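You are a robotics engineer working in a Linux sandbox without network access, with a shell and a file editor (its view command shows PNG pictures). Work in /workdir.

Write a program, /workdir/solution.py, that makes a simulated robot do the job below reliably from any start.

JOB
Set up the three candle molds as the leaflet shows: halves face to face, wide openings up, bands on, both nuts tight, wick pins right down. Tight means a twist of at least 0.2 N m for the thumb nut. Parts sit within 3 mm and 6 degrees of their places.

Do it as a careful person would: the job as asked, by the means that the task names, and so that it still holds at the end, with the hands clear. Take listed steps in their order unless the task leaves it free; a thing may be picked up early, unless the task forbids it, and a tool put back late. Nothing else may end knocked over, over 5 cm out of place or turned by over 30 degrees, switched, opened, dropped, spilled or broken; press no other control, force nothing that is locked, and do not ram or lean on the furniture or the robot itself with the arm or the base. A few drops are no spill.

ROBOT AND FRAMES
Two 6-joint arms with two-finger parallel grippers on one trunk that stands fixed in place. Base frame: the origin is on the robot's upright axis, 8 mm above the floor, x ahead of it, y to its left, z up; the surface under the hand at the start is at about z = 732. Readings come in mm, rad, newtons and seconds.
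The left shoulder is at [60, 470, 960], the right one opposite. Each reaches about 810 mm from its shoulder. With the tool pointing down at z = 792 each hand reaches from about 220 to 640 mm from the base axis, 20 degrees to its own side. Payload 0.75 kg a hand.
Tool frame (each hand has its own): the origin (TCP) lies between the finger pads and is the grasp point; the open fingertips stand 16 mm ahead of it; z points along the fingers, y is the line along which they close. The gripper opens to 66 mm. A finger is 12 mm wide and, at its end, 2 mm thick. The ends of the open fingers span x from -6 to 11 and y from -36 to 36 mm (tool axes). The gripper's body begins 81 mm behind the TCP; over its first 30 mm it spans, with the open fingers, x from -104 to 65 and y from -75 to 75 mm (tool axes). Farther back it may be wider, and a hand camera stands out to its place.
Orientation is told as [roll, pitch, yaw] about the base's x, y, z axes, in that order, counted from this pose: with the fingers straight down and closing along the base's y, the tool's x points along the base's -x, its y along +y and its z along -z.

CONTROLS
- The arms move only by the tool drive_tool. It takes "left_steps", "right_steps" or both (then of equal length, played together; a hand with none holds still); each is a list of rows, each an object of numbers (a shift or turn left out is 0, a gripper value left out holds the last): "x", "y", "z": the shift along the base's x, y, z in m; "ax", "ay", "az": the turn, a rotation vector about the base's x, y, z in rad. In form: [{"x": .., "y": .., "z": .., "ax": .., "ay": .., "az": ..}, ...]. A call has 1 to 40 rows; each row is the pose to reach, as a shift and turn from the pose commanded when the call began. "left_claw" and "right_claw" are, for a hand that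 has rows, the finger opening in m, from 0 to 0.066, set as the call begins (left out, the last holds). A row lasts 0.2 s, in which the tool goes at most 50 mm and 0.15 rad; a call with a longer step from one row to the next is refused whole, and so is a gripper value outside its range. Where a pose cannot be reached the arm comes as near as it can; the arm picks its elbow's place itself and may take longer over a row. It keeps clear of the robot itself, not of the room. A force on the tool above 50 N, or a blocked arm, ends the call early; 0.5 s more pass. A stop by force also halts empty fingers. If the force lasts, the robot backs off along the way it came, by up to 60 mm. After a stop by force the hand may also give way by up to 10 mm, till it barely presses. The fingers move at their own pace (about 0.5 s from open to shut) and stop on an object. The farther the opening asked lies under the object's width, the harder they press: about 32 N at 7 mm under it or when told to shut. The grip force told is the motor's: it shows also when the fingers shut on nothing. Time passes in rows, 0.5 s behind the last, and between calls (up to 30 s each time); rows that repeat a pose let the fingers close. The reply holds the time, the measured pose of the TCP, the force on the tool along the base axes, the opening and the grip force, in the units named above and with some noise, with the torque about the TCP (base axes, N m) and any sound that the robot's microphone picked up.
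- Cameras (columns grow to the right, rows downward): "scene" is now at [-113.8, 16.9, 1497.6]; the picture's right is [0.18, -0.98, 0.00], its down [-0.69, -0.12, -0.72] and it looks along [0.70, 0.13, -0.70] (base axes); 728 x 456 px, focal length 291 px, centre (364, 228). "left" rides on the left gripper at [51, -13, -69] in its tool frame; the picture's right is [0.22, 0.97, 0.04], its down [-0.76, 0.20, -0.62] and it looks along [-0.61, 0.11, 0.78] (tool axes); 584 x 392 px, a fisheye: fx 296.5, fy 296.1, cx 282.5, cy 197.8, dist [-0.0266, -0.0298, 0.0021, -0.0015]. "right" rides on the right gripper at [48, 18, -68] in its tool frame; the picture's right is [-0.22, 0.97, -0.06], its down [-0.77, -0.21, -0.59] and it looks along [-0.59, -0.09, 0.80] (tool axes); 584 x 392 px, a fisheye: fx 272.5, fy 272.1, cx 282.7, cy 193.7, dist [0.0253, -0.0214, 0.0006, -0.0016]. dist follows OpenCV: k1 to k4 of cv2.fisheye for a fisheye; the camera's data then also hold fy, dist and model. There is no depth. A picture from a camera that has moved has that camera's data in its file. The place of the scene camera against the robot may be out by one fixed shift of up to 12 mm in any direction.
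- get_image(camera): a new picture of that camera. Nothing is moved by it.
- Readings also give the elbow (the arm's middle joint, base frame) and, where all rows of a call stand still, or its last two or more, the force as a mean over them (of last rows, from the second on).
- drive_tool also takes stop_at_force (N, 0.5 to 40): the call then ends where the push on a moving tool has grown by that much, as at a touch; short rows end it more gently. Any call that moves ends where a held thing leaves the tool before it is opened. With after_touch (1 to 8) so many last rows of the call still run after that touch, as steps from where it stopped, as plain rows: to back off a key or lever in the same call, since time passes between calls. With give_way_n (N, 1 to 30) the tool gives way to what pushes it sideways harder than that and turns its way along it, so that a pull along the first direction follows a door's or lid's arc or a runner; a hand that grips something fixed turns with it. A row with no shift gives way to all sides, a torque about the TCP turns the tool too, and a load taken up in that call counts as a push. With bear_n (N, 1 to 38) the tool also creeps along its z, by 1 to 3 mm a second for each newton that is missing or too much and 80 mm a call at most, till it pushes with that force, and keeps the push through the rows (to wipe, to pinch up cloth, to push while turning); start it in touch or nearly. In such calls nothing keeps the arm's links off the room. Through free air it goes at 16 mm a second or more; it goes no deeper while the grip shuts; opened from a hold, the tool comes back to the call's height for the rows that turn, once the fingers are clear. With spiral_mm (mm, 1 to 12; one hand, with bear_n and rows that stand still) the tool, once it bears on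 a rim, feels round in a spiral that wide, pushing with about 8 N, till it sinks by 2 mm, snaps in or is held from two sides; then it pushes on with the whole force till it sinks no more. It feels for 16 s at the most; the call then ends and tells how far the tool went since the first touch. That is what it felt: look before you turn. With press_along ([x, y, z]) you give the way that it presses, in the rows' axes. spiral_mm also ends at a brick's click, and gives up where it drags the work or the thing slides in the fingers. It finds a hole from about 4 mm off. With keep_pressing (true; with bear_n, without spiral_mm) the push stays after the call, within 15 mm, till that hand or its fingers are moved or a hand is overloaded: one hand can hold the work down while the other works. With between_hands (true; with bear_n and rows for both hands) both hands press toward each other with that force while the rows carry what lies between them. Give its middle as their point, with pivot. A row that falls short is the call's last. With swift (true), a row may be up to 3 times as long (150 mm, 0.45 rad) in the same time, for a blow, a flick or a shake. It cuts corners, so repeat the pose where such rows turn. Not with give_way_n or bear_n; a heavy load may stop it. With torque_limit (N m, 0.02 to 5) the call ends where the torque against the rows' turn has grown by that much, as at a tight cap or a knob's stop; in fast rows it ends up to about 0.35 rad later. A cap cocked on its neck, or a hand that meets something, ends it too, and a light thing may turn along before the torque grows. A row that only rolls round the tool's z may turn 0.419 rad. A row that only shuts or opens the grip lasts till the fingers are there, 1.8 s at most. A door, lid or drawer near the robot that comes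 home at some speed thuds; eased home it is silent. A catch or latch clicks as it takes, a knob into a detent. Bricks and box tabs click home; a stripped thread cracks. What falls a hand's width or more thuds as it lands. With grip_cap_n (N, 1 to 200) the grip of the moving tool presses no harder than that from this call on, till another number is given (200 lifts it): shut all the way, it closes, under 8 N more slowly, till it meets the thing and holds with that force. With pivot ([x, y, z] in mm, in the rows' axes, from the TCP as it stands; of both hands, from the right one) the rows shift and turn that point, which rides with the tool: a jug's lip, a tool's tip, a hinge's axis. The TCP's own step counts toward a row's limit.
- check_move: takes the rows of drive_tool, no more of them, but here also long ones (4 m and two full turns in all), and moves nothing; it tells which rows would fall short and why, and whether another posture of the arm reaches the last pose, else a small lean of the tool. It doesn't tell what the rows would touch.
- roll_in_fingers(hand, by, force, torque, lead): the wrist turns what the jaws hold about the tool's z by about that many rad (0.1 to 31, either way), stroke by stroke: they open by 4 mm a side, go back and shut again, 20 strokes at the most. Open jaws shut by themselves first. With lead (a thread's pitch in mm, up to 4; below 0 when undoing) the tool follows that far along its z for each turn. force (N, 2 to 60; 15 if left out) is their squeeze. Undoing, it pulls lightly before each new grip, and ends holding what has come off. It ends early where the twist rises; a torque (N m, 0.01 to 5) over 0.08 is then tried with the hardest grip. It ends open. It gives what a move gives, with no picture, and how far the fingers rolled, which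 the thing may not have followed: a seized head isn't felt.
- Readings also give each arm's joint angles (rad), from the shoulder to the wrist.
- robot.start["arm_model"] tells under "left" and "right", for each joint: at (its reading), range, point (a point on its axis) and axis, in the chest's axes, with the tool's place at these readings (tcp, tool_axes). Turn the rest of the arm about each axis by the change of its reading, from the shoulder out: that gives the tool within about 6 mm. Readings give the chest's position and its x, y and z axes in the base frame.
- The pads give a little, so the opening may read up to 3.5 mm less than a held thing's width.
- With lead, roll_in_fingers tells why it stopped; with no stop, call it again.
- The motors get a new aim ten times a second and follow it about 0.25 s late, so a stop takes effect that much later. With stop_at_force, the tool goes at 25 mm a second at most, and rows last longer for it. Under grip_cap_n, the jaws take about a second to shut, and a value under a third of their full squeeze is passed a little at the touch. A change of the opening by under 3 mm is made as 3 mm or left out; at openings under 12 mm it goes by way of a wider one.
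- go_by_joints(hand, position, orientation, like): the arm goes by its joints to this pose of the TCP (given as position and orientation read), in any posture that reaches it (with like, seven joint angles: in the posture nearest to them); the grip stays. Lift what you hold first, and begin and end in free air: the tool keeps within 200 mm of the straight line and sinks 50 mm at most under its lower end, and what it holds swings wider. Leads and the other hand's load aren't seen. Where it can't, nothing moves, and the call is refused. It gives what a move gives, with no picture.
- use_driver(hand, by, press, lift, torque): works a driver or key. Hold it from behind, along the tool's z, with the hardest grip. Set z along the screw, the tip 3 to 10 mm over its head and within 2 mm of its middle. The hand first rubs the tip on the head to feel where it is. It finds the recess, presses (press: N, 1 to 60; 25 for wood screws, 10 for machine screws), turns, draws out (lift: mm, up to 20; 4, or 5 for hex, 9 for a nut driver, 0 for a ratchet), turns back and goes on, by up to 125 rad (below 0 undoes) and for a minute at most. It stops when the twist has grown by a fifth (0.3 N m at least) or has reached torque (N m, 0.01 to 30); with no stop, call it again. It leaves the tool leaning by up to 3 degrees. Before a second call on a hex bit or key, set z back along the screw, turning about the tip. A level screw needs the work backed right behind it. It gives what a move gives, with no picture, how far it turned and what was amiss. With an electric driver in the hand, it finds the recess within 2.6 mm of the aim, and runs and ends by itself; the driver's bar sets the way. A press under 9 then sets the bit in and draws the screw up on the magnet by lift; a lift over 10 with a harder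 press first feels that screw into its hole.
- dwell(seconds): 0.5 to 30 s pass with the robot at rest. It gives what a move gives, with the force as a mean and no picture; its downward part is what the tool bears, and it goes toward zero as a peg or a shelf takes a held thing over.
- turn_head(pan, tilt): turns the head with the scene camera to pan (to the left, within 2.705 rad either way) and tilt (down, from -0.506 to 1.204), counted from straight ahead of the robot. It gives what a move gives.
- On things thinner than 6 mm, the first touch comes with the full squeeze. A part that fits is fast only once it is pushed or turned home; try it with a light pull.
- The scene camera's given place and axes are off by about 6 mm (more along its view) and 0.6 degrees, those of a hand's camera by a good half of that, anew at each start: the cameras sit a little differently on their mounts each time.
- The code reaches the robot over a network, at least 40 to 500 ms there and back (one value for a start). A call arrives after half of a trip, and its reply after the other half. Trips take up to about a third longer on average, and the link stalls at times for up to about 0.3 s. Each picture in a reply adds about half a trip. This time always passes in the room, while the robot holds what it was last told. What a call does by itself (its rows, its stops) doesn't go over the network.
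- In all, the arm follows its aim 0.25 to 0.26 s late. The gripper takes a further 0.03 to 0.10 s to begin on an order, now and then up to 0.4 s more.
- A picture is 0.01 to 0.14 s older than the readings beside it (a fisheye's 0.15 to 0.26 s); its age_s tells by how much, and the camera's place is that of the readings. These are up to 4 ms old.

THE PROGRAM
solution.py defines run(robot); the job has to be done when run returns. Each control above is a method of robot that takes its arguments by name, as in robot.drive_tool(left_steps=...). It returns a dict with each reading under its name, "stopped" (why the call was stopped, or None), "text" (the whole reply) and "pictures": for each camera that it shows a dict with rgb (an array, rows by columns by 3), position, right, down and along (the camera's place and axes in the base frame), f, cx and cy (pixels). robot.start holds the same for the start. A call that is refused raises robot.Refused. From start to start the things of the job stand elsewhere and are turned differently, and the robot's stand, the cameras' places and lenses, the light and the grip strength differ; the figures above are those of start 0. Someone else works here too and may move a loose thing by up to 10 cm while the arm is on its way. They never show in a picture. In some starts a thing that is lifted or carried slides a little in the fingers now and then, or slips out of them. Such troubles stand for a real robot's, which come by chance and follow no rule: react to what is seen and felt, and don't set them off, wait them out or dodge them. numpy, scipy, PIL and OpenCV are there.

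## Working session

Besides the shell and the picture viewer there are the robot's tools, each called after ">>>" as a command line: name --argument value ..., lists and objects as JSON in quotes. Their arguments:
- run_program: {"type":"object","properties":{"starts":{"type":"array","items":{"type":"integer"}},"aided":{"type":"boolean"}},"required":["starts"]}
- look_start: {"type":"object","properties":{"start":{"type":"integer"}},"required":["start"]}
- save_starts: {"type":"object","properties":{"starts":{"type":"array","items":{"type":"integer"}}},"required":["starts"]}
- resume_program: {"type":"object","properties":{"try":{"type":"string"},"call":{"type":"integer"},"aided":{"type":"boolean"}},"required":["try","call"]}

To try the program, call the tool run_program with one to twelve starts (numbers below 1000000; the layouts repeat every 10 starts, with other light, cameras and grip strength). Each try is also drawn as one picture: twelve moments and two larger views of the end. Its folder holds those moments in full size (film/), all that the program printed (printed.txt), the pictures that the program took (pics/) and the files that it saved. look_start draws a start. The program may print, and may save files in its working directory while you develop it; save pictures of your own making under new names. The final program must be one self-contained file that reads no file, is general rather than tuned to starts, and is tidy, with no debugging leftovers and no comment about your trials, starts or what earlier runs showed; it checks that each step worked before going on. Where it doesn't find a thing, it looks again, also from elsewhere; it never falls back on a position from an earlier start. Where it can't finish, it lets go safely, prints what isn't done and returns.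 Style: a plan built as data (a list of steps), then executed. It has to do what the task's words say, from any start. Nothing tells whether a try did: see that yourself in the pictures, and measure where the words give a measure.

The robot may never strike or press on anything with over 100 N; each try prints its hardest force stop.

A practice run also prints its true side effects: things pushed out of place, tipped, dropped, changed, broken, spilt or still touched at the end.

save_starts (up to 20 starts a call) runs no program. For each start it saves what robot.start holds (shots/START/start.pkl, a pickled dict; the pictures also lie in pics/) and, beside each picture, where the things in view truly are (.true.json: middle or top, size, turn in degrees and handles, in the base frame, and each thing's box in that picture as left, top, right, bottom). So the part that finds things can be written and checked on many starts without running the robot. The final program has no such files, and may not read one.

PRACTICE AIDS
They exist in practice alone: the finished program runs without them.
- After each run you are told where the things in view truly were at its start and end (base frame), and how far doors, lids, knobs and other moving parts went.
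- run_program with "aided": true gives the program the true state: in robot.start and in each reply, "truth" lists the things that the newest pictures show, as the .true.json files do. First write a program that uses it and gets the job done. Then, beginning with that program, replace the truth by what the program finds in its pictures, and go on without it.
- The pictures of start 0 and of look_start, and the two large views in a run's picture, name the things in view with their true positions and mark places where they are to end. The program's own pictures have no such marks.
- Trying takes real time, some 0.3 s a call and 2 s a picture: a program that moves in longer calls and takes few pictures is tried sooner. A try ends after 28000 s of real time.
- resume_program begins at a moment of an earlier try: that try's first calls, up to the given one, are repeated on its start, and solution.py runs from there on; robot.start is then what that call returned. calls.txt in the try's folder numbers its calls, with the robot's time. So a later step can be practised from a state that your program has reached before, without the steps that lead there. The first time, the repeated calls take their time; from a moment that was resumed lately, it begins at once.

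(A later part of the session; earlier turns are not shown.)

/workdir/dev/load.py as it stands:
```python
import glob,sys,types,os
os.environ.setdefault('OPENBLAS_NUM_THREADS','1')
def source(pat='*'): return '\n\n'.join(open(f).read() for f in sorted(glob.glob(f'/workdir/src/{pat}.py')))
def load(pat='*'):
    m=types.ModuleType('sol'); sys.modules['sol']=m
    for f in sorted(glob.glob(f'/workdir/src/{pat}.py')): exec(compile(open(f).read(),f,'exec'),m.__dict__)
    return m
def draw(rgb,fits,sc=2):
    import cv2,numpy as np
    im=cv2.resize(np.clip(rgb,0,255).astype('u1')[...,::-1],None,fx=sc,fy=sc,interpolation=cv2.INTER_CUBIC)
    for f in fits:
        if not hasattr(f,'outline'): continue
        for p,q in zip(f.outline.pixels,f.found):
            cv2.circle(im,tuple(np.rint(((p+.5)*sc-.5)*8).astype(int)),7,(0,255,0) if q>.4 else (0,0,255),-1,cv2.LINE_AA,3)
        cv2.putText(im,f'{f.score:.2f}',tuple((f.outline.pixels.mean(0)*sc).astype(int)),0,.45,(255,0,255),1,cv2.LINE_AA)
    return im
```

```bash
cd /workdir && sed -n 1,290p src/j_job.py
```

```text
# --------------------------------------------------------------------------
# The steps of the job
# --------------------------------------------------------------------------

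# A part's place on the base: where its origin goes, its heading, the height at which it first meets the other parts,
# and how far beside its place it hovers, enters, and is pushed at the end.
Seat = namedtuple("Seat", "name place yaw entry beside", defaults=[(0, 0, 0)])
HOVER, SEAT_MM, SEAT_ANGLE = 12, 3, 6 * DEG
LIGHT_GRIP, HARD_GRIP = 10, 200
# Twists (N m) as read at the wrist, whose own friction makes up about 0.05 of them.
SNUG_TWIST, LEAST_TWIST, TIGHT_TWIST = 0.18, 0.28, 0.35
BASE_WEIGHT = 11


@lru_cache(None)
def column(x, y):
    return block((-x, -y, -200), (x, y, 200))


def best_tilt(T, scale, enough):
    """How many newtons the arms can lift at the base's studs, and the tilted pose that shares the load to that end."""
    options = []
    for degrees in (0, -5, 5, -10, 10, -15, 15):
        P = T @ turned(np.eye(4), degrees * DEG * Y, np.sign(degrees) * 150 * scale * X)
        studs = apply(P, scale * np.array([(x, 0, 118) for x in STUDS]))[:, :2]
        shares = norm(studs[::-1] - P[:2, 3], axis=1) / norm(studs[1] - studs[0])
        strengths = (818 - norm(studs - ((60, 470), (60, -470)), axis=1)) / 26
        options.append((min(*(strengths / shares), enough), P))
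    return max(options, key=lambda option: option[0])


class Job(Hands):
    base_weight = BASE_WEIGHT + 3

    def survey(self):
        """Find the hand cameras' mounts and the parts."""
        self.call("turn_head", pan=0.1, tilt=0.85)
        view = self.overview()
        for arm in self.arms:
            shots = [(View(self.robot.start["pictures"][arm.side]), self.robot.start[arm.side + "_gripper_width"]),
                     (self.picture(arm.side), arm.opening)]
            arm.camera.value = find_mount(shots, arm.camera.value)
            A = adjoint(inverse(arm.camera.value))
            arm.camera.loosen(A @ spread(0.4, 0.3) @ A.T)
        for name in ("plate", "bridge", "base"):
            if not self.loose(name):
                self.discover(view, self.head, name)
        self.find_base()
        self.middle = self.base.middle()[1]
        self.find_leaflet()
        self.sweep(LOOSE_KINDS)
        self.find_pin_block()

    def find_base(self):
        """Its y is to point away from the robot."""
        self.search_for("base")
        self.base = self.loose("base")[0]
        if self.base.pose()[0, 1] < 0:
            self.base.relabel(rot(np.pi * Z))

    def find_leaflet(self):
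        """The leaflet is the white card that leans back behind the base."""
        behind = apply(inverse(self.base.pose()), GRID)[..., 1] > 55
        white = GRID[ndimage.binary_opening((self.table_tones()[..., 2] > 0.25) & behind, iterations=2)]
        if len(white) > 100:
            R = max(turns(Z, *range(-20, 21)), key=lambda R: (white @ R[:, 0] < (white @ R[:, 0]).min() + 14).sum())
            x, y, _ = (white @ R).T
            ends = y[x < x.min() + 30].min() - 8, y[x < x.min() + 30].max() + 8
            corners = [(x.min() + back, end, self.kit.table + z) for end in ends
                       for back, z in ((-6, 0), (150, 0), (75, 330), (150, 330))]
            self.walls = [Solid(corners @ R.T)]
            note('leaflet', self.walls[0].corners[[0, 4], :2])  # DEV

    def find_pin_block(self):
        pins = sorted((part.middle() for part in self.loose("pin") if part.trust > 1), key=lambda p: p[1])
        if len(pins) > 1:
            along = unit((pins[-1] - pins[0]) * (1, 1, 0))
            row = np.linspace(pins[0] - 22 * along, pins[-1] + 22 * along, 40) * (1, 1, 0) + (self.kit.table + 33) * Z
            self.pin_block = balls(np.vstack([row + aside * np.cross(Z, along) for aside in (-17, 0, 17)]), 0)

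    def wood(self):
        """Points on the wooden boards and rests, with the piece of its rest that the plate may hide."""
        wood = GRID[self.table_tones()[..., 0] > 0.06] + (self.kit.table + 10) * Z
        for part in self.loose("nut") + self.loose("band"):
            wood = wood[norm(wood - part.middle(), axis=1) > part.shape.high[0] + 20]
        for plate in self.loose("plate"):
            wood = np.vstack([wood, apply(plate.pose(), plate.shape.points * (0.4, 1.4, 0))])
        return wood

    def footprint_gap(self, poses, points):
        """How near the base in any of these poses comes to the points, as seen from above."""
        footprint = column(*self.base.shape.high[:2].round())
        return min(footprint.placed(T).distance(points[:, :3]).min(initial=99) for T in poses)

    def working_place(self, wood):
        """Where the base is to stand: close to the robot, where both hands reach it from above."""
        places = [pose((x, y, self.kit.table), rot(-np.pi / 2 * Z)) for x in (264, 254) for y in (15, 35, -5)]
        return max(places, key=lambda T: min(self.footprint_gap([T], wood), 15))

    def base_within_reach(self):
        T = self.base.pose()
        return abs(T[0, 3] - 259) < 17 and abs(T[1, 3] - 15) < 35 and angle(T[:3, 1], X) < 5 * DEG

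    def lifting_place(self, wood, others):
        """Where to slide the base so that the arms can lift it, and the parts that are in the way."""
        start = self.base.pose()
        clouds = [wood] + [part.cloud() for part in others] + [np.linspace(*wall.corners[[0, 4]]) for wall in self.walls]
        margins = [min(self.footprint_gap([start], cloud) - 1, 10) for cloud in clouds]
        best = min(best_tilt(start, self.kit.scale, self.base_weight)[0] + 0.5, self.base_weight), start, []
        for step in self.random.normal(0, (35, 35, 0, 0, 0, 0.25), (1500, 6)):
            T = start @ exp(step)
            merit = best_tilt(T, self.kit.scale, self.base_weight)[0] - (norm(step[:2]) + 150 * abs(step[5])) / 300
            if merit > best[0]:
                met = [self.footprint_gap(between(start, T, 4), cloud) < margin for cloud, margin in zip(clouds, margins)]
                blocking = list(itertools.compress(others, met[1:]))
                if len(blocking) == sum(met) and merit - 1.5 * len(blocking) > best[0]:
                    best = merit - 1.5 * len(blocking), T, blocking
        note('  lifting place', best[0], log(inverse(start) @ best[1]) * (1, 1, 0, 0, 0, 57), [p.name for p in best[2]])  # DEV
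        return best[1:]

    def bring_base(self):
        """Clear the working place and carry the base there; where it is too heavy to lift, first slide it nearer."""
        slid = False
        for arm in filter(self.held, self.arms):
            self.put_away(arm)
        for _ in range(12):
            if self.base_within_reach():
                return
            wood, others = self.wood(), [part for part in self.loose() if part is not self.base]
            goal = self.working_place(wood)
            place, blocking = (self.base.pose(), []) if slid else self.lifting_place(wood, others)
            blocking += [part for part in others if self.footprint_gap([goal], part.cloud()) < 20
                         or self.footprint_gap([goal], part.middle()[None]) < 55]
            if blocking:
                self.set_aside(blocking[0], Solid(np.vstack([column(215, 95).placed(T).corners for T in (goal, place)])))
            elif np.allclose(place, self.base.pose()):
                Carrying(self, self.base_way(goal, others), (118,), BASE_WEIGHT).run()
            else:
                Carrying(self, between(self.base.pose(), place, 3), (50, 85, 118), BASE_WEIGHT / 3).run()
                slid = True
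        raise Trouble("the base doesn't get to its working place")

    def base_way(self, goal, others):
        """The poses through which the base is carried: tilted toward the weaker arm at first, and just high enough."""
        start = self.base.pose()
        stops = between(best_tilt(start, self.kit.scale, self.base_weight + 2)[1], goal, 5)
        top = max([30] + [part.cloud()[:, 2].max() - self.kit.table for part in others
                          if self.footprint_gap(stops, part.cloud()) < 25])
        lows = [apply(T, self.base.shape.corners)[:, 2].min() - self.kit.table for T in stops]
        note('  tilt', angle(stops[0][:3, 2], Z) / DEG, 'top', top)  # DEV
        return ([start, shifted(stops[0], 12 * Z)] + [shifted(T, (top + 22 - low) * Z) for T, low in zip(stops, lows)]
                + [shifted(goal, 5 * Z)])

    def look_at_base(self):
        """Look at it with each free hand's camera; gives what was made out of it and of the parts that it bears."""
        seen = set()
        for arm in self.free_arms(self.base.middle()):
            points = apply(self.base.pose(), np.array([(x, 0, 70) for x in SOCKETS]))
            if self.face([arm], points, 250, 50, Y, self.parts):
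                seen |= self.made_out(self.look(arm, self.base)[1])
        return seen

    def made_out(self, fits):
        return {part for part in [self.base] + self.seated() if part in fits and fits[part].good()}

    def seat_pose(self, seat):
        return pose(self.kit.scale * np.array(seat.place), rot(seat.yaw * DEG * Z))

    def occupant(self, seat):
        return next((part for part in self.seated() if part.seat == seat), None)

    def sits_in(self, part, seat):
        """Whether the part's top is where the seat wants it."""
        T, handling = inverse(self.seat_pose(seat)) @ part.seen_from(self.base)[0], HANDLING[part.name]
        tops = self.kit.scale * np.array(handling.keys) + part.shape.high[2] * Z
        miss = min(norm(apply(T, tops) - tops @ R.T, axis=1).max() for R in handling.alike)
        note('  sits', part.name, apply(T, tops) - tops, rotvec(T[:3, :3]) / DEG)  # DEV
        return miss < SEAT_MM and angle(T[:3, 2], Z) < SEAT_ANGLE

    def confirm(self, part, arm=None):
        """Make sure by eye that a part sits in its seat; if it doesn't, it counts as loose again."""
        for slope in (None, 55, 35)[arm is None:]:
            if slope:
                part.shake(2, 3, apply(part.pose(), part.shape.high[2] * Z))
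                points = apply(part.pose(), part.shape.points[part.shape.points[:, 2] > part.shape.high[2] - 15][::6])
                arm = self.face(self.free_arms(part.middle()), points, max(170, 1.6 * part.shape.high[0]), slope,
                                ignoring=[part])
            fit = arm and self.look(arm, part)[1].get(part)
            if fit and fit.good() and self.sits_in(part, part.seat):
                return True
        part.unseat()
        return False

    def allow_for_play(self):
        """The base may have been nudged, and each part may lie anywhere within the play of its seat."""
        self.base.shake((1, 1, 0.1), (0.02, 0.02, 0.3), self.base.pose()[:3, 3])
        for part in self.seated():
            if part.name != "nut":
                part.value = self.seat_pose(part.seat)
                part.renew(0 * part.own(), spread(*HANDLING[part.name].play))

    def strays(self):
        """The loose parts that lie on the base or against it."""
        over = block(self.base.shape.low, self.base.shape.high + 99 * Z).placed(self.base.pose())
        return [part for part in self.loose() if part is not self.base and part.trust > 0
                and over.distance(part.cloud()[:, :3]).min() < 3]

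    def fit(self, seat):
        """Fetch a part and put it in its seat."""
        goal = self.base.pose() @ self.seat_pose(seat)
        arm = next((arm for arm in self.arms if self.held(arm)), None)
        if arm and self.held(arm).name != seat.name:
            arm = self.put_away(arm)
        if arm is None:
            for part in self.strays():
                if part not in self.parts or not self.inspect(part):
                    continue
                if part.name == seat.name and self.sits_in(part, seat):
                    part.attach(self.base)
                    part.seat = seat
                    return
                if part.name != "pin" and (part.name != seat.name or norm((part.pose() - goal)[:2, 3]) > 25):
                    self.set_aside(part, None)
            arm = self.fetch(seat.name, goal, seat.entry * self.kit.scale + HOVER)
        checkpoint(self, 'holding')  # DEV
        (PinInsertion if seat.name == "pin" else Insertion)(self, arm, seat).run()

    def run_down(self, seat):
        Screwing(self, seat).run_down()

    def touch_down(self, seat):
        Screwing(self, seat).turn_till(SNUG_TWIST, back=1.2)

    def tighten(self, seat):
        Screwing(self, seat).turn_till(TIGHT_TWIST)

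    def recover(self, step, setbacks):
        """Take stock after a step went wrong; after every second time the hand begins afresh."""
        for arm in self.arms:
            if not self.held(arm):
                self.set_fingers({arm: max(arm.opening + SPARE_OPENING, 30)}, grip_cap_n=HARD_GRIP)
            elif not self.check_load(arm) or setbacks % 2 == 0:
                self.put_away(arm)
        if self.base is None:
            return
        for doubt in (4, 40):
            self.base.shake((doubt, doubt, 0.1), (0.02, 0.02, doubt / 5), self.base.pose()[:3, 3])
            seen = self.look_at_base()
            if any(KINDS[part.name].count == 1 for part in seen):
                break
        else:
            if not self.seated():
                self.drop(self.base)
                self.find_base()
        for part in self.seated(step.seat.name) if step.seat and step.seat.name in ("half", "band") else ():
            if part not in seen:
                self.confirm(part)

    def withdraw(self):
        """Leave nothing in the fingers and take both hands away."""
        for arm in filter(self.held, self.arms):
            with suppress(Trouble):
                self.put_away(arm)
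        for arm in sorted(self.arms, key=lambda arm: -arm.pose()[2, 3]):
            with suppress(Trouble):
                self.park(arm)


class Carrying:
    """Moving the base through some poses with both hands, which hold its studs and bear that many newtons."""

    def __init__(self, job, way, heights, load):
        self.job, self.way, self.load = job, way, load
        self.grips = {arm: self.best_grip(arm, x, heights) for arm, x in zip(job.arms, STUDS)}

    def best_grip(self, arm, x, heights):
        """A wrist that is near the shoulder leaves the arm more strength."""
        room, best = Room(self.job, [self.job.base]), (0, None)
        for grip in grips([(x, 0, z) for z in heights], range(0, 360, 15), 8, (45, 52, 60, 38, 30), depth=8, ways=[1]):
            tools = [grip.tool(T, self.job.kit.scale, 0) for T in self.way]
            outward = tools[0][:3, 2] @ unit((tools[0][:3, 3] - arm.shoulder) * (1, 1, 0))
            rating = (ramp(outward, -0.2, 0.9) * heights[0] / grip.point[2]
                      * ramp(arm.path_slack([arm.joints(T) for T in tools]), 0, 0.2))
            if rating > best[0]:
                rating *= np.sqrt(room.rate(arm, tools[0], 30, 0) * room.rate(arm, tools[-1], 30, 0))
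                rating *= ramp(min(room.gap(arm, arm.joints(T), open_hand(8)) for T in tools), 0, 18)
                best = max(best, (rating, grip), key=lambda pair: pair[0])
        note('  stud grip', arm.side, best[0], best[1] and (best[1].tool(self.way[0], 1)[:3, 2].round(2).tolist(), best[1].point[2]))  # DEV
        if best[1] is None:
            raise Trouble("the base's studs can't be reached")
```

```bash
cd /workdir && sed -n 290,540p src/j_job.py; cat src/k_plan.py
```

```text
            raise Trouble("the base's studs can't be reached")
        return best[1]

    def tools(self, T):
        return {arm: grip.tool(T, self.job.kit.scale, 0) for arm, grip in self.grips.items()}

    def take(self):
        job, base = self.job, self.job.base
        for arm, T in self.tools(base.pose()).items():
            job.travel(arm, backed(T, BACK_OFF), 40)
        for arm in job.arms:
            fit = job.look(arm, base)[1].get(base)
            if fit is None or not fit.good():
                raise Trouble("the base isn't where it was")
        for arm, T in self.tools(base.pose()).items():
            job.reach_in(arm, T)
        job.set_fingers(dict.fromkeys(job.arms, 0))

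    def go(self, T):
        job, tools = self.job, self.tools(T)
        for _ in range(3):
            if min(arm.opening for arm in job.arms) < 3:
                raise Trouble("a stud isn't in the fingers")
            count = int(max(norm((arm.pose() - tools[arm])[:3, 3]) for arm in job.arms) / 10) + 2
            job.move({arm: [arm.joints(P) for P in between(arm.pose(), tools[arm], count)[1:]] for arm in job.arms})
            note('  carry', *[arm.pose()[:3, 3] - tools[arm][:3, 3] for arm in job.arms], *[arm.trim[1] * 1000 for arm in job.arms])  # DEV
            if max(norm((arm.pose() - tools[arm])[:3, 3]) for arm in job.arms) < 7:
                return
        job.base_weight += 2
        raise Trouble("the base is too heavy this far out")

    def leave(self):
        job, rest = self.job, self.tools(self.job.base.pose())
        for arm in job.arms:
            arm.load, arm.trim = 0, np.zeros(6)
            rest[arm] = arm.commands([arm.joints(shifted(arm.pose(), (rest[arm] - arm.pose())[2, 3] * Z))])[0]
        job.base.shake((8, 8, 0.2), (0.05, 0.05, 3), job.base.pose()[:3, 3])
        with suppress(Trouble):
            job.play({arm: np.linspace(arm.command, rest[arm], 12) for arm in job.arms})
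        job.set_fingers(dict.fromkeys(job.arms, 40))
        job.move({arm: arm.line(arm.pose(), backed(arm.pose(), BACK_OFF)) for arm in job.arms})

    def run(self):
        job, base = self.job, self.job.base
        self.take()
        correction = (base.pose() - self.way[0])[:3, 3]
        try:
            for arm in job.arms:
                arm.load = self.load / 2
            for T, share in zip(self.way[1:], np.linspace(1, 0, len(self.way) - 1)):
                self.go(shifted(T, correction * (share, share, 1)))
                base.value = pose((*T[:2, 3], base.value[2, 3]), rot(heading(T[:, 0]) * Z))
        finally:
            self.leave()
        if not job.look_at_base():
            raise Trouble("the base isn't where it was put")


class Insertion:
    """Putting the held part into its seat. Places are told from the seat, along the axes of the part that guides it."""

    GUIDE, SURE, DEEP, PRESS, PECKS = "base", 0.6, 3, 4, 12

    def __init__(self, job, arm, seat):
        self.job, self.arm, self.seat, self.part = job, arm, seat, job.held(arm)
        self.entry = seat.entry * job.kit.scale
        self.keys = job.kit.scale * np.array(HANDLING[seat.name].keys)
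        self.guide = (job.seated(self.GUIDE) + [job.base])[0]
        self.check_load()
        job.allow_for_play()
        goal = job.base.pose() @ job.seat_pose(seat)
        self.part.relabel((inverse(job.best_turn(arm, goal, self.entry + HOVER)) @ goal)[:3, :3])
        self.goal = inverse(self.guide.pose()) @ goal

    def tool(self, *offset):
        """The tool pose that puts the part that far from its seat."""
        return self.guide.pose() @ shifted(self.goal, offset) @ inverse(self.part.value)

    def offsets(self):
        return apply(self.part.seen_from(self.guide)[0], self.keys) - apply(self.goal, self.keys)

    def height(self):
        return self.offsets()[:, 2].mean()

    def doubt(self):
        """The key point that is least well known against the guide: how badly, along which way, and where it is."""
        T, J = self.part.seen_from(self.guide)
        R, doubts = self.part.pose()[:3, :3], []
        for key in self.keys:
            K = (R @ np.c_[np.eye(3), -skew(key)] @ J)[:2]
            values, vectors = np.linalg.eigh(K @ self.job.belief.cov @ K.T)
            doubts.append((np.sqrt(values[1]), np.r_[vectors[:, 1], 0], apply(self.part.pose(), key)))
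        return max(doubts, key=lambda doubt: doubt[0])

    def check_load(self):
        if not self.job.check_load(self.arm):
            raise Trouble(f"the {self.part.name} isn't in the fingers as it should be")

    def sight(self, within):
        """Look with the hand's own camera, then with the other hand's till the part's place is well known."""
        job, other = self.job, self.job.other(self.arm)
        self.check_load()
        for _ in range(2):
            doubt, blind, key = self.doubt()
            note('  doubt', doubt, blind[:2], 'at', self.offsets())  # DEV
            points = key - HOVER / 2 * Z + np.array([(0, 0, 5), (0, 0, -3)])
            if doubt < within or not job.face([other], points, 170, 30, blind, [self.part]):
                break
            job.look(other, self.part)
        if norm(other.pose()[:3, 3] - self.part.middle()) < 330:
            job.park(other)

    def sink(self, x, y):
        """Go down in short pushes as far as the part goes; gives the height that is left."""
        while True:
            height = min(self.height(), self.entry)
            push = 6 if height > self.entry - 4 else 12
            self.job.glide(self.arm, self.tool(x, y, max(height - push, -self.PRESS)), push / 3, gain=0)
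            note('  sink', self.offsets())  # DEV
            if self.height() > height - 3 or self.height() < 2:
                return self.height()

    def enter(self):
        """Aim and go down; where the part lands on a rim, lift it and aim again."""
        job, arm, part = self.job, self.arm, self.part
        hover, aside, _ = self.seat.beside
        job.travel(arm, self.tool(0, hover, self.entry + HOVER))
        for attempt in range(self.PECKS):
            if attempt % 2 == 0:
                self.sight(self.SURE)
            x, y = job.random.normal(0, min(0.1 * attempt, 0.6), 2)
            job.settle(arm, self.tool(x, y + aside, self.entry + 4), apply(part.value, self.keys))
            note('  settled', self.offsets(), 'attempt', attempt + 1)  # DEV
            if self.sink(x, y + aside) < self.DEEP:
                return
            job.glide(arm, self.tool(x, y + aside, self.entry + 6), 4)
            part.shake(0.3, 1, arm.pose()[:3, 3])
        raise Trouble(f"the {part.name} doesn't go in")

    def finish(self):
        job, arm = self.job, self.arm
        _, aside, home = self.seat.beside
        if home != aside:
            job.glide(arm, self.tool(0, aside, 3), 2, gain=0)
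            job.glide(arm, self.tool(0, home, 3), 2, gain=0)
        job.glide(arm, self.tool(0, home, -self.PRESS), 2, gain=0)
        note('  home', self.offsets())  # DEV
        job.let_go(arm, job.base)

    def run(self):
        job, part = self.job, self.part
        self.enter()
        self.finish()
        part.seat = self.seat
        if not job.confirm(part, self.arm):
            raise Trouble(f"the {part.name} doesn't sit right")


class PinInsertion(Insertion):
    GUIDE, SURE, PRESS, PECKS = "bridge", 0.5, 0, 20


class Screwing:
    """Turning a nut on its stud, stroke by stroke."""

    PITCH, STROKE = 1.25, 5.2

    def __init__(self, job, seat):
        self.job, self.nut = job, job.occupant(seat)
        self.grip = HANDLING["nut"].fitting[0]
        self.arm = job.free_arms(self.nut.middle())[0]
        job.park(job.other(self.arm))
        job.travel(self.arm, backed(self.arm.forward(self.posture()), BACK_OFF), self.grip.width + SPARE_OPENING)
        self.look()

    def height(self):
        return self.nut.value[2, 3] - BRIDGE_TOP * self.job.kit.scale

    def posture(self):
        """The joint angles at which a stroke begins."""
        scale = self.job.kit.scale
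        T = self.job.base.pose() @ pose((scale * self.nut.seat.place[0], 0, scale * BRIDGE_TOP + max(self.height(), 0)))
        return np.r_[self.arm.joints(self.grip.tool(T, scale))[:5], -self.STROKE / 2]

    def look(self):
        self.nut.shake((0.1, 0.1, 0.4), 0.3)
        self.job.base.shake((1, 1, 0.1), (0.02, 0.02, 1), self.nut.middle())
        self.job.look(self.arm, self.nut)
        note('  nut', self.height(), 'base', self.job.base.pose()[:2, 3], heading(self.job.base.pose()[:, 0]) / DEG)  # DEV

    def grasp(self, force):
        job, arm = self.job, self.arm
        job.play({arm: [arm.command - (self.STROKE / 2 + arm.angles()[5]) * np.eye(6)[5]]})
        job.settle(arm, arm.forward(self.posture()), within=1.5)
        job.set_fingers({arm: 0}, 7, grip_cap_n=force)

    def release(self):
        self.job.set_fingers({self.arm: self.grip.width + SPARE_OPENING}, grip_cap_n=HARD_GRIP)
        self.look()

    def turn(self, by):
        arm, before = self.arm, self.arm.reading[5]
        self.job.play({arm: [arm.command + by * np.eye(6)[5]] * 2})
        self.nut.value = shifted(self.nut.value, (before - arm.reading[5]) / (2 * np.pi) * self.PITCH * Z)
        note(f'  turned {arm.reading[5] - before:.3f} lag {arm.command[5] - arm.reading[5]:.3f} twist {arm.twist:.2f} open {arm.opening}')  # DEV

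    def leave(self):
        self.job.glide(self.arm, backed(self.arm.pose(), BACK_OFF), 8)

    def run_down(self):
        """Stop just over the bridge: pressing on one end alone would lever the other end up."""
        for stroke in range(12):
            left = (self.height() - 0.3) / self.PITCH * 2 * np.pi
            if left < 1 or stroke == 5 and self.height() > 6:
                break
            self.grasp(LIGHT_GRIP)
            self.turn(min(left, self.STROKE))
            self.release()
        self.leave()
        if self.height() > 6:
            self.nut.unseat()
        if self.height() > 2:
            raise Trouble("the nut doesn't run down")

    def turn_till(self, twist, back=0):
        """Turn in steps that shrink as the twist at the wrist rises to that much, then turn back by some rad."""
        arm, twists = self.arm, [0]
        for _ in range(6):
            self.grasp(HARD_GRIP)
            twists, step = [0, 0], 0.04
            while np.mean(twists[-3:]) < twist and arm.angles()[5] < self.STROKE / 2 and not self.slipping(twists):
                self.turn(step)
                twists.append(arm.twist)
                step = np.clip(twist - arm.twist - 0.04, 0.03, 0.25) if max(twists[-2:]) > 0.13 else 0.25
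            done = np.mean(twists[-3:]) >= twist or np.mean(twists[-8:]) > LEAST_TWIST
            if done and back:
                self.turn(max(-back, -self.STROKE / 2 - 0.3 - arm.angles()[5]))
            self.release()
            if done:
                break
        self.leave()
        if not done or self.height() > 2.5:
            raise Trouble(f"the nut isn't tight: {np.mean(twists[-3:]):.2f} N m, {self.height():.1f} mm over the bridge")

    @staticmethod
    def slipping(twists):
        """Whether the twist has stopped rising although the nut bears."""
        return len(twists) > 24 and 0.18 < np.mean(twists[-8:]) < np.mean(twists[-24:-16]) + 0.02
# --------------------------------------------------------------------------
# The plan, in the leaflet's order, and its execution
# --------------------------------------------------------------------------

Step = namedtuple("Step", "title action seat", defaults=[None])
MOLDS = dict(zip(("left", "middle", "right"), SOCKETS))
NUTS = {side: Seat("nut", (x, 0, 140.4), 0, 7.6) for side, x in zip(HANDS, STUDS)}
PLAN = [
    Step("find the parts", Job.survey),
    Step("bring the base within reach", Job.bring_base),
    *(Step(f"stand the {mold} rear half in the base", Job.fit, Seat("half", (x, 9.8, 8), 0, 12, (-7, -7, 3)))
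      for mold, x in MOLDS.items()),
    *(Step(f"stand the {mold} front half against it", Job.fit, Seat("half", (x, -9.5, 8), 180, 12, (-10, 0, 0)))
      for mold, x in MOLDS.items()),
    *(Step(f"slide the {mold} band on", Job.fit, Seat("band", (x, 0, 74), 0, 24)) for mold, x in MOLDS.items()),
    Step("lay the pouring plate over the studs", Job.fit, Seat("plate", (0, 0, 98), 0, 50)),
    Step("set the pin bridge on the plate", Job.fit, Seat("bridge", (0, 0, 106), 0, 42)),
    Step("set the left nut on its stud", Job.fit, NUTS["left"]),
    Step("run the left nut down", Job.run_down, NUTS["left"]),
    Step("set the right nut on its stud", Job.fit, NUTS["right"]),
    Step("run the right nut down", Job.run_down, NUTS["right"]),
    Step("bring the right nut onto the bridge", Job.touch_down, NUTS["right"]),
    Step("tighten the left nut", Job.tighten, NUTS["left"]),
    Step("tighten the right nut", Job.tighten, NUTS["right"]),
    Step("check that the left nut is still tight", Job.tighten, NUTS["left"]),
    *(Step(f"push the {mold} wick pin right down", Job.fit, Seat("pin", (x, 0, 10), 0, 122))
      for mold, x in MOLDS.items()),
]
TRIES_PER_STEP, SETBACKS_IN_ALL = 10, 40


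def still_holds(step, job):
    if step.action is Job.bring_base:
        return bool(job.seated()) or job.base_within_reach()
    return step.seat is None or job.occupant(step.seat) is not None


def run(robot):
    job, done, setbacks, failed = Job(robot), set(), Counter(), None
    job, done = restore(job, done)  # DEV
    while max(setbacks.values(), default=0) < TRIES_PER_STEP and sum(setbacks.values()) < SETBACKS_IN_ALL:
        step = failed
        try:
            if failed:
                job.recover(failed, setbacks[failed])
            done = {step for step in done if still_holds(step, job)}
            step = next((step for step in PLAN if step not in done), None)
            if step is None:
                break
            begin(job, step, done)  # DEV
            step.action(job, *[step.seat] * bool(step.seat))
            done.add(step)
            job.snags.clear()
            failed = None
        except (Trouble, robot.Refused) as trouble:
            print(f"Setback in '{step.title}': {trouble}")
            note('SETBACK', trouble)  # DEV
            setbacks[step] += 1
            failed = step
    job.withdraw()
    left = [step.title for step in PLAN if step not in done]
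    print("Not done: " + "; ".join(left) if left else "The molds are set up.")
```

```bash
cd /workdir && cat dev/build.py dev/harness.py dev/t_plan.py dev/summ.py dev/sub.py dev/rp.py dev/mont.py dev/truth.py dev/top.py dev/t_survey.py dev/data.py; ls runs | tail -30; ls shots | head -30
```

```text
"""build.py [main=dev/x.py] [ck=runs/../cNNNN.ck] | final"""
import sys,base64,re; sys.path.insert(0,'/workdir/dev')
from load import source
a=dict(x.split('=') if '=' in x else (x,1) for x in sys.argv[1:]); s=source()
if 'final' in a: s=''.join(l for l in s.splitlines(True) if not l.rstrip().endswith('# DEV'))
else:
    s+='\n\n'+open('/workdir/dev/harness.py').read()+'\n'+open(a.get('main','/workdir/dev/main.py')).read()
    s+=f"\n_STEPS=[{a.get('steps','')}]"
    s+=f"\n_UNTIL={int(a.get('until',999))}\n"
    s+=f"_STATE={base64.b64encode(open(a['ck'],'rb').read())!r}\n_CALL={int(a['ck'][-7:-3])}\n" if 'ck' in a else '_STATE=None\n'
compile(s,'solution.py','exec'); open('/workdir/solution.py','w').write(s); print(len(s.splitlines()),'lines',len(s),'bytes')
# ---- development harness ----
import pickle as _pk, sys as _sys, types as _ty, time as _tm, traceback as _tb, os as _os, base64 as _b64, zlib as _zl
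np.set_printoptions(precision=1, suppress=True, linewidth=250, legacy='1.25')
class _Dev: n=0; clock=0; out=None; log=[]; root='.'; pics=True
_print=print
def print(s): _print(s[:110])
def note(*a):
    s=' '.join(f'{x:.2f}' if isinstance(x,(float,np.floating)) else ('['+' '.join(f'{v:.1f}' for v in x.ravel())+']') if isinstance(x,np.ndarray) else str(x) for x in a)
    _print(f'{_Dev.n} {_Dev.clock:.0f}s {s}',file=_Dev.out,flush=True)
def overlay(view,fits,tag,solids=()):
    if not _Dev.pics: return
    sc=2; im=cv2.resize(np.clip(view.rgb,0,255).astype('u1')[...,::-1],None,fx=sc,fy=sc,interpolation=cv2.INTER_CUBIC)
    for s in solids:
        if s.centre[2]>20: cv2.polylines(im,[cv2.convexHull(((view.project(s.corners)+.5)*sc).astype(np.int32))],True,(0,255,255),1)
    for f in fits:
        if not hasattr(f,'outline'): continue
        for p,q in zip(f.outline.pixels,f.found):
            cv2.circle(im,tuple(np.rint(((p+.5)*sc-.5)*8).astype(int).tolist()),7,(0,255,0) if q>.4 else (0,0,255),-1,cv2.LINE_AA,3)
        cv2.putText(im,f'{f.score:.2f}',tuple((f.outline.pixels.max(0)*sc).astype(int).tolist()),0,.5,(255,0,255),1,cv2.LINE_AA)
    cv2.putText(im,f'{_Dev.n} {tag}',(5,20),0,.7,(255,255,255),2)
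    cv2.imwrite(f'{_Dev.root}/o{_Dev.n:04d}.jpg',im,[cv2.IMWRITE_JPEG_QUALITY,85])
class _Rec:
    def __init__(s,r): s.r=r; s.start=r.start; s.Refused=r.Refused; s.keep('start',{},r.start)
    def keep(s,name,k,o):
        _Dev.log.append((name,k,{**o,'pictures':{c:{a:b for a,b in p.items() if a!='rgb'} for c,p in o['pictures'].items()}},_Dev.n))
    def __getattr__(s,name):
        def f(**k):
            o=getattr(s.r,name)(**k); _Dev.n+=1; _Dev.clock=o.get('clock',_Dev.clock); s.keep(name,k,o)
            odd=[l for l in o['text'].split('\n') if l and not l.startswith(('clock','left_','right_','left joints','right joints','chest','head pan','stops so far'))]
            if odd and name!='get_image': note('TEXT',' | '.join(odd)[:400])
            return o
        return f
def _register():
    m=_ty.ModuleType('sol'); m.__dict__.update({k:v for k,v in globals().items() if k!='__name__'})
    for v in list(globals().values()):
        if isinstance(v,type) and v.__module__==Scene.__module__ and v is not Scene: v.__module__='sol'
    Scene.__module__='sol'; _sys.modules['sol']=m
def snapshot(job,focus):
    job.focus=focus; checkpoint(job,None,'l')
def checkpoint(job,tag,p='c'):
    r=job.robot; job.robot=None; sh=job.kit.shapes; job.kit.shapes={}
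    try: open(f'{_Dev.root}/{p}{_Dev.n:04d}.ck','wb').write(_zl.compress(_pk.dumps(job)))
    finally: job.robot=r; job.kit.shapes=sh
    if tag: note('=====',tag,'cpu',round(_tm.process_time()))
class _Stop(BaseException): pass
def begin(job,step,done):
    job.at=PLAN.index(step); checkpoint(job,f'{job.at} {step.title}')
    if job.at==1: note('scale',job.kit.scale*100,'table',job.kit.table,*[f'{p.name}{p.trust}{p.middle()[:2].round().astype(int)}' for p in job.parts])
    if job.at>=_UNTIL: _main(job.robot,job); raise _Stop
def restore(job,done):
    if _STATE:
        r=job.robot; job=_pk.loads(_zl.decompress(_b64.b64decode(_STATE))); job.robot=r; _Dev.n=_CALL; done=set(PLAN[:job.at])
    return job,(set(PLAN)-{PLAN[i] for i in _STEPS} if _STEPS else done)
_run=run
def run(robot):
    _register(); _Dev.out=open('trace.txt','w')
    if _STATE: Job.__init__=lambda s,r: setattr(s,'robot',r)
    try: _run(_Rec(robot)); note('===== returned cpu',round(_tm.process_time()))
    except _Stop: pass
    except Exception: note(_tb.format_exc(limit=-4)); print('CRASH')
    finally: _pk.dump(_Dev.log,open('log.pkl','wb'))
"""Planner only: perfect arms and knowledge."""
import sys,time,pickle,collections,traceback; sys.path.insert(0,'dev')
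from load import *; m=load(); from sol import *
from data import *; from truth import things
np.set_printoptions(precision=1,suppress=True,linewidth=220,legacy='1.25')
V='-v' in sys.argv; lines=[]
def note(*a):
    s=' '.join(f'{x:.2f}' if isinstance(x,float) else str(x) for x in a); lines.append(s)
    if V and not s.startswith(('  sink','  settled','  home','  rel','  carry','  width','  rests','  doubt')): print(s)
m.note=note; m.snapshot=m.overlay=m.checkpoint=lambda *a:0
NUTS=[[(435,-160),(312,-270)],[(418,-108),(368,-142)],[(486,-304),(286,-240)],[(481,-257),(400,-303)],[(530,-218),(402,-32)],[(440,-184),(308,-156)],[(520,340),(462,-176)],[(500,-148),(348,-58)],[(588,-214),(494,-248)],[(392,-248),(325,-154)]]
class G:
    score=share=1; extent=500
    def good(s): return True
    def merit(s): return 1
class Mock(Job):
    rows=calls=pics=0
    def call(s,*a,**k): return {'text':'twist','stopped':None,'fingers rolled':1}
    def play(s,c,*a,**k):
        s.calls+=1; s.rows+=max(map(len,c.values()))
        for a,p in c.items(): a.reading=a.reading+p[-1]-a.command
    def move(s,paths,openings=None,gain=0):
        s.calls+=1; s.rows+=max(map(len,paths.values()))+1
        for a,p in paths.items(): a.reading=p[-1]
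        for a,o in (openings or {}).items(): a.opening=min(o,66)
    def set_fingers(s,o,*a,**k):
        s.calls+=1; s.rows+=4
        for a,w in o.items(): a.opening=min(w,66) or s.w
    def pick(s,p,h,*a): s.w=h.grip.width*s.kit.scale; super().pick(p,h,*a); s.w=8
    def look(s,arm,focus=None):
        s.pics+=1; s.belief.cov*=0.02; return None,collections.defaultdict(G,{p:G() for p in s.parts})
    def confirm(s,p,a=None): p.value=s.seat_pose(p.seat); return super().confirm(p,a)
    def try_turns(s,*a): return G()
    def overview(s): s.park(*s.arms); s.pics+=1; return s.view
    def table_tones(s):
        t=super().table_tones(); t[(t[...,0]<.05)&(t[...,0]>-1)&(GRID[...,0]<600)]=0; return t
for st in [int(a) for a in sys.argv[1:] if a!='-v']:
    L=pickle.load(open(f'runs/005_start{st%10}/log.pkl','rb')); S,_=shots(f'005_start{st%10}'); sc,parts=true_parts(things(st%10))
    class R: start=L[0][2]
    j=Mock(R); j.w=8; z=[P for k,P,_ in parts if k=='base'][0][2,3]; j.kit.value[:2]=sc,z; rng=np.random.default_rng(st); lines.clear()
    parts=[p for p in parts if p[0]!='nut']+[('nut',pose((*n,z)),0) for n in NUTS[st%10]]
    for k,P,_ in parts:
        if any(q.name==k and norm(q.value[:3,3]-P[:3,3])<10 for q in j.parts): continue
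        p=Part(j.kit,k,P); p.trust=3; j.parts.append(p)
    if st>=10:
        for p in j.parts:
            if p.name in('half','band','nut','bridge'):
                for _ in range(50):
                    T=shifted(p.value,np.r_[rng.uniform(-70,70,2),0])@pose(R=rot(rng.uniform(-1,1)*(.3 if p.name=='bridge' else 3.2)*Z))
                    d=cKDTree(np.vstack([q.cloud()[:,:2] for q in j.parts if q is not p])).query(p.cloud(T)[:,:2])[0].min()
                    if d>(30 if p.name!='half' else 15) and 255<T[0,3]<max(p.value[0,3],500)+1: p.value=T; break
    j.view=View([p for c,p,r in S if c=='scene'][1]); j.head=Frame(j.belief,None,j.view.given,spread(9,.6))
    j.sweep=lambda *a,**k:0; j.picture=lambda c:None; m.find_mount=lambda s,g:g
    t=time.time(); out=[]
    for i,step in enumerate(PLAN):
        note('==',step.title); n=len(lines)
        if step.action in (Job.tighten,): continue
        try: step.action(j,*[step.seat]*bool(step.seat))
        except Trouble as e: out.append(f'FAIL[{step.title}: {e}]'); break
        out.append('+'.join(l.split('] ')[1][0].upper()+l.split('rating ')[1][:4].lstrip('0') for l in lines[n:] if l.startswith('pick'))+'!'*sum('route merit' in l for l in lines[n:]))
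    print(st,len(j.parts),f'cpu {time.time()-t:.0f} sim {j.rows*.2+j.calls*.8:.0f} pics {j.pics}',*out,flush=True)
if V:
    def show(H): return [(h.arm.side[0],round(h.rating,2),int(angle(h.grip.R[:,2],-Z)/DEG+.5),int(heading(h.grip.R[:,2])/DEG),'ab'[int(h.grip.R[2,0]<=0)]) for h in H.values()]
    seat=step.seat; n=seat.name
    print('leaves',show(j.holds(Room(j),n,j.base.pose()@j.seat_pose(seat),seat.entry+12,itertools.product(j.arms,HANDLING[n].fitting))))
    for p in j.loose(n): print(p.middle(),heading(p.pose()[:3,0])/DEG,show(j.takes(p)))
"""summ.py run-prefix : one short block per start"""
import sys,glob,re
for d in sorted(glob.glob(f'/workdir/runs/{sys.argv[1]}*'),key=lambda d:int(d.split('start')[1])):
    try: L=open(d+'/trace.txt').read().split('\n')
    except OSError: print(d,'no trace'); continue
    steps=[]; odd=[]
    for l in L:
        w=l.split()
        m=re.search(r'===== (\d+) ',l)
        if m: steps.append([m[1],'',0,''])
        elif ' pick ' in l and steps: steps[-1][1]+=l.split('] ')[1][0].upper()
        elif ' settled ' in l: steps[-1][2]+=1
        elif ' turned ' in l and int(steps[-1][0])>17: steps[-1][3]='t'+w[7][1:]
        elif ' sits ' in l:
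            v=[float(x) for x in re.search(r'\[(.*?)\]',l)[1].split()]
            if max(map(abs,v))>2: odd.append(l)
        elif any(k in l for k in ('SETBACK','TEXT',' lost ','Error','File "')) or ('route merit' in l and float(w[4])<.3): odd.append(l)
        elif ' turns ' in l and float(w[4])-float(w[8])<.04 and float(w[4])>.68: odd.append(l)
    print(d.split('/')[-1],L[-2][:50],'|',' '.join(f'{a}{b}{c if c>1 else ""}{e}' for a,b,c,e in steps))
    for l in odd[:int(sys.argv[2]) if len(sys.argv)>2 else 10]: print('    ',re.sub(r'\s+',' ',l).replace('out of reach, approached as far as the arm can','short')[:150])
import os; os.chdir('/workdir')
def sub(f,a,b,n=1):
    import glob
    f=glob.glob(f'src/{f}_*.py')[0] if len(f)==1 else f
    s=open(f).read(); assert a in s,(f,a); open(f,'w').write(s.replace(a,b,n))
def between(f,a,b,new):
    import glob
    f=glob.glob(f'src/{f}_*.py')[0] if len(f)==1 else f
    s=open(f).read(); i=s.index(a); j=s.index(b,i+1) if b else len(s); open(f,'w').write(s[:i]+new+s[j:])
"""helpers: load a checkpoint, pictures of a run by call number"""
import sys,pickle,zlib,glob; sys.path.insert(0,'/workdir/dev')
from load import *; m=load(); from sol import *
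from mont import mont
np.set_printoptions(precision=2,suppress=True,linewidth=220,legacy='1.25')
m.note=print; m.snapshot=m.overlay=m.checkpoint=lambda *a:0
def ck(run,n,p='c'): return pickle.loads(zlib.decompress(open(f'/workdir/runs/{run}/{p}{n:04d}.ck','rb').read()))
def logof(run): return pickle.load(open(f'/workdir/runs/{run}/log.pkl','rb'))
def pic(run,n):
    G=[x for x in logof(run) if x[0]=='get_image']; F=[f for f in sorted(glob.glob(f'/workdir/runs/{run}/pics/*.png'),key=lambda f:int(f.split('/')[-1].split('_')[0]))][-len(G):]
    for x,f in zip(G,F):
        if x[3]==n: p=dict(x[2]['pictures'][x[1]['camera']]); assert x[1]['camera'] in f; p['rgb']=cv2.imread(f)[...,::-1]; return p
def upto(j,run,a,b):
    for name,k,r,n in logof(run):
        if a<n<=b and 'left_position' in r:
            for arm in j.arms: arm.read(r)
def plane(p,T,s,o,u,v,ur,vr,k=8,grid=5,gain=1):
    """rectified picture of plane o+a*u+b*v (nominal mm) of a part at T in the camera frame"""
    view=View(p); a=np.arange(ur[0],ur[1],1/k); b=np.arange(vr[1],vr[0],-1/k)
    P=np.array(o)+a[None,:,None]*np.array(u)+b[:,None,None]*np.array(v)
    im=np.clip(gain*cv2.remap(np.float32(p['rgb']),np.float32(view.project(apply(T,P*s))),None,cv2.INTER_CUBIC),0,255).astype('u1')[...,::-1].copy()
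    for x in range(-(-ur[0]//grid)*grid,ur[1],grid):
        for y in range(-(-vr[0]//grid)*grid,vr[1],grid): cv2.circle(im,(int((x-ur[0])*k),int((vr[1]-y)*k)),1,(0,0,255),-1)
        if x%(2*grid)==0: cv2.putText(im,str(x),(int((x-ur[0])*k)-8,12),0,.35,(0,255,255))
    for y in range(-(-vr[0]//grid)*grid,vr[1],grid):
        if y%(2*grid)==0: cv2.putText(im,str(y),(0,int((vr[1]-y)*k)+4),0,.35,(0,255,255))
    return im
import cv2,sys,numpy as np
def mont(ims,cols,out,sc=1,rot=False):
    ims=[cv2.imread(i) if isinstance(i,str) else i for i in ims]
    if rot: ims=[i[::-1,::-1] for i in ims]
    ims=[cv2.resize(i,None,fx=sc,fy=sc,interpolation=cv2.INTER_CUBIC if sc>1 else cv2.INTER_AREA) for i in ims]
    H=max(i.shape[0] for i in ims);W=max(i.shape[1] for i in ims)
    ims=[cv2.copyMakeBorder(i,0,H-i.shape[0],0,W-i.shape[1],cv2.BORDER_CONSTANT) for i in ims]
    while len(ims)%cols: ims.append(np.zeros_like(ims[0]))
    cv2.imwrite(out,np.vstack([np.hstack(ims[i:i+cols]) for i in range(0,len(ims),cols)]))
if __name__=='__main__':
    mont(sys.argv[5:],int(sys.argv[2]),sys.argv[1],float(sys.argv[3]),int(sys.argv[4]))
import json,glob,sys
def things(s):
    out={}
    for c in ('scene','left','right'):
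        for t in json.load(open(f'/workdir/shots/{s}/pics/000_{c}.true.json'))['things']:
            out[(t['name'],tuple(t['centre']))]=t
    return sorted(out.values(),key=lambda t:t['name'])
if __name__=='__main__':
    for s in sys.argv[1:]:
        print('==',s)
        last=None
        for t in things(s):
            if t['name']!=last: print('\n ' if last else ' ',t['name'],t['size'],end=': ')
            last=t['name']
            print([int(v) for v in t['centre']],int(t['yaw']),t['tilt'] or '',end='; ')
            ex=set(t)-{'name','centre','size','yaw','tilt','foot_top_z','box'}
            if ex: print({k:t[k] for k in ex})
        print()
import sys; sys.path.insert(0,'dev')
from load import *; m=load(); from sol import *
from data import *; from mont import mont
ims=[]
for st in range(10):
    S,T=shots(f'005_start{st}'); s,parts=true_parts(T); z=[P for k,P,_ in parts if k=='base'][0][2,3]
    sc=[p for c,p,r in S if c=='scene']; v=View(sc[int(sys.argv[1])])
    xs=np.arange(860,140,-2.); ys=np.arange(680,-560,-2.); G=np.stack([*np.meshgrid(xs,ys,indexing='ij'),np.full((len(xs),len(ys)),z)],-1)
    im=np.clip(v.sample(v.rgb,v.project(apply(inverse(v.given),G))),0,255).astype('u1')[...,::-1].copy()
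    px=lambda x,y:(int((680-y)/2),int((860-x)/2))
    for y in(470,-470): cv2.circle(im,px(60,y),570//2,(0,255,255),1)
    for x in range(200,900,100): cv2.line(im,px(x,680),px(x,660),(0,0,255),1); cv2.circle(im,px(x,0),1,(0,0,255),-1)
    cv2.putText(im,str(st),(10,20),0,.7,(0,0,255),2); ims.append(im)
    print(st,round(s,2),[(k,P[:2,3].round(),round(heading(P[:3,0])/DEG)%180) for k,P,_ in parts if k in('base','plate','bridge')])
mont(ims,3,'v/a.png')
import sys,time; sys.path.insert(0,'dev')
from load import *; m=load('[a-f]*'); from sol import *
from data import *; from mont import mont
np.set_printoptions(precision=1,suppress=True,linewidth=220)
for st in sys.argv[1:]:
    L=pickle.load(open(f'runs/005_start{st}/log.pkl','rb'))
    S,T=shots(f'005_start{st}'); s,parts=true_parts(T); sc=Scene(L[0][2]); t=time.time(); ims=[]
    c,p,r=[x for x in S if x[0]=='scene'][1]; v=View(p); head=Frame(sc.belief,None,v.given,spread(9,.6))
    for a in sc.arms: a.read(r)
    F={}
    for n in ('plate','bridge','base'): F.update(sc.discover(v,head,n))
    ims.append(draw(v.rgb,F.values(),2)[200:592,430:1014]); print(st,'scene',[(k.name,round(f.score,2)) for k,f in F.items()],round(time.time()-t,1))
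    for a in sc.arms:
        Q=[(View(p),r) for c,p,r in S if c==a.side]
        a.camera.value=find_mount([(v,66) for v,r in Q[:2]],a.camera.value); A=adjoint(inverse(a.camera.value)); a.camera.loosen(A@spread(.4,.3)@A.T)
        for v,r in Q:
            for b in sc.arms: b.read(r)
            F=sc.follow(v,a.camera)
            for n in KINDS:
                if sum(p.trust>1 or KINDS[n].count==1 for p in sc.named(n))<KINDS[n].count: F.update(sc.discover(v,a.camera,n))
            ims.append(draw(v.rgb,F.values(),1))
    print('   t',round(time.time()-t,1),'s',round(sc.kit.scale,3),round(s,3),'tab',round(sc.kit.table,1),parts[0][1][2,3],*[a.offset.value*1e3 for a in sc.arms])
    out=[];used=set()
    for p in sc.parts:
        c=[(norm(apply(P,p.shape.middle)-p.middle()),i) for i,(k,P,_) in enumerate(parts) if k==p.name]; d,i=min(c) if c else (999,0)
        if d<15: used.add(i); out.append(f'{p.name}{p.trust}:{d:.1f}'+('' if p.name in('nut','pin') else f'/{wrap(heading(p.pose()[:3,0])-heading(parts[i][1][:3,0]),(2 if p.name=="half" else 1)*np.pi)/DEG:.0f}'))
        else: out.append(f'?{p.name}{p.trust}{p.middle().round()}')
    print('  ',*sorted(out),'MISSING',[(k,P[:2,3].round()) for i,(k,P,_) in enumerate(parts) if i not in used])
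    mont(ims,3,f'v/s{st}.png')
import pickle,numpy as np
def shots(run):
    L=pickle.load(open(f'/workdir/runs/{run}/log.pkl','rb')); last=None; out=[]
    for n,k,o in L:
        if 'left_position' in o: last=o
        for c,p in o['pictures'].items(): out.append((c,p,last))
    return out,L[0][2].get('truth')
KIND={'mold base':'base','mold half':'half','mold band':'band','wick pin':'pin','pouring plate':'plate','pin bridge':'bridge','thumb nut':'nut'}
def true_parts(T):
    from sol import pose,rot,Z,DEG
    b=[t for t in T if t['name']=='mold base'][0]; s=b['size'][0]/300; out=[]
    for t in T:
        if t['name'] not in KIND: continue
        k=KIND[t['name']]; P=pose((*t['centre'][:2],t['centre'][2]-t['size'][2]/2),rot(Z*t['yaw']*DEG))
        if k=='half': P=P@pose((0,-1.5*s,0))
        out.append((k,P,t['tilt']))
    return s,out
005_start5
005_start6
005_start7
005_start8
005_start9
006_start0
007_start0
008_start0
008_start3
008_start5
008_start8
009_start15
010_start0
010_start8
011_start0
011_start3
012_start0
013_start0
014_start0
015_start0
016_start0
017_start0
018_start0
019_start0
020_start0
021_start21
021_start22
021_start24
021_start26
022_start0
0
1
10
11
12
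13
14
15
16
17
18
19
2
3
4
5
6
7
8
9
```

```bash
cd /workdir && python3 dev/build.py && (timeout 550 python3 dev/t_plan.py 0 1 2 3 4 > /tmp/a.txt 2>&1 & timeout 550 python3 dev/t_plan.py 5 6 7 8 9 > /tmp/b.txt 2>&1; wait); cat /tmp/a.txt /tmp/b.txt
```

```text
2418 lines 117985 bytes
0 17 cpu 79 sim 1107 pics 115   L.93 L1.00 L.60 L.56 L.56 L.90+L.56 R.62 R1.00 R.58 L.90 L1.00!! R1.00+L.31  R1.00  FAIL[bring the right nut onto the bridge: the nut isn't tight: 0.00 N m, -6.0 mm over the bridge]
1 17 cpu 88 sim 1156 pics 120   L.94 L1.00 L.60 L.64 L.64 L.43 R.62 R1.00 R.88+R.66 L.95 L1.00 L.42+L1.00  R1.00  FAIL[bring the right nut onto the bridge: the nut isn't tight: 0.00 N m, -6.0 mm over the bridge]
2 17 cpu 95 sim 1118 pics 121  L1.00+L1.00 L.95 L1.00 L.60 L.59 L.48 L.70+L.66! R.64 R.94 R.64 L.90 R.44 R.84+L.98  R1.00  FAIL[bring the right nut onto the bridge: the nut isn't tight: 0.00 N m, -6.0 mm over the bridge]
3 17 cpu 61 sim 1256 pics 131  L1.00 L.93 L1.00 L.60 L.70+L.67 L.62+L.71 L.37+L.67 R.64 R.88 R.64 L.72 L1.00 R.90+L.92  R1.00  FAIL[bring the right nut onto the bridge: the nut isn't tight: 0.00 N m, -6.0 mm over the bridge]
4 17 cpu 79 sim 1241 pics 130  L1.00! L.91 L1.00 L.60 L.65 L.70 L.70+L.65 R.64 R.88 R.36+R.68 L.97 L1.00 R.84+L1.00  R.98  FAIL[bring the right nut onto the bridge: the nut isn't tight: 0.00 N m, -6.0 mm over the bridge]
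5 17 cpu 68 sim 1215 pics 132  R1.00+R1.00 L.93 L1.00 L.60 L.62 L.65 L.85+L.62 R.54 R.82 R.76+R.67 L.90 R1.00 R1.00+L.62  R1.00  FAIL[bring the right nut onto the bridge: the nut isn't tight: 0.00 N m, -6.0 mm over the bridge]
Traceback (most recent call last):
  File "/workdir/dev/t_plan.py", line 58, in <module>
    try: step.action(j,*[step.seat]*bool(step.seat))
         ~~~~~~~~~~~^^^^^^^^^^^^^^^^^^^^^^^^^^^^^^^^
  File "/workdir/src/j_job.py", line 135, in bring_base
    self.set_aside(blocking[0], Solid(np.vstack([column(215, 95).placed(T).corners for T in (goal, place)])))
    ~~~~~~~~~~~~~~^^^^^^^^^^^^^^^^^^^^^^^^^^^^^^^^^^^^^^^^^^^^^^^^^^^^^^^^^^^^^^^^^^^^^^^^^^^^^^^^^^^^^^^^^^^
  File "/workdir/src/i_hands.py", line 226, in set_aside
    if not self.inspect(part):
           ~~~~~~~~~~~~^^^^^^
  File "/workdir/src/h_rig.py", line 187, in inspect
    self.discover(view, arm.camera, name, around, fallen=name == part.name)
    ~~~~~~~~~~~~~^^^^^^^^^^^^^^^^^^^^^^^^^^^^^^^^^^^^^^^^^^^^^^^^^^^^^^^^^^
  File "/workdir/src/f_scene.py", line 132, in discover
    for T in search(view, camera.pose(), shape, rests, spots, screens):
             ~~~~~~^^^^^^^^^^^^^^^^^^^^^^^^^^^^^^^^^^^^^^^^^^^^^^^^^^^
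  File "/workdir/src/c_vision.py", line 225, in search
    coloured = ndimage.maximum_filter(view.tones @ mix > level, 21 if shape.look == BROWN else 5)
                                      ^^^^^^^^^^
AttributeError: 'NoneType' object has no attribute 'tones'
```

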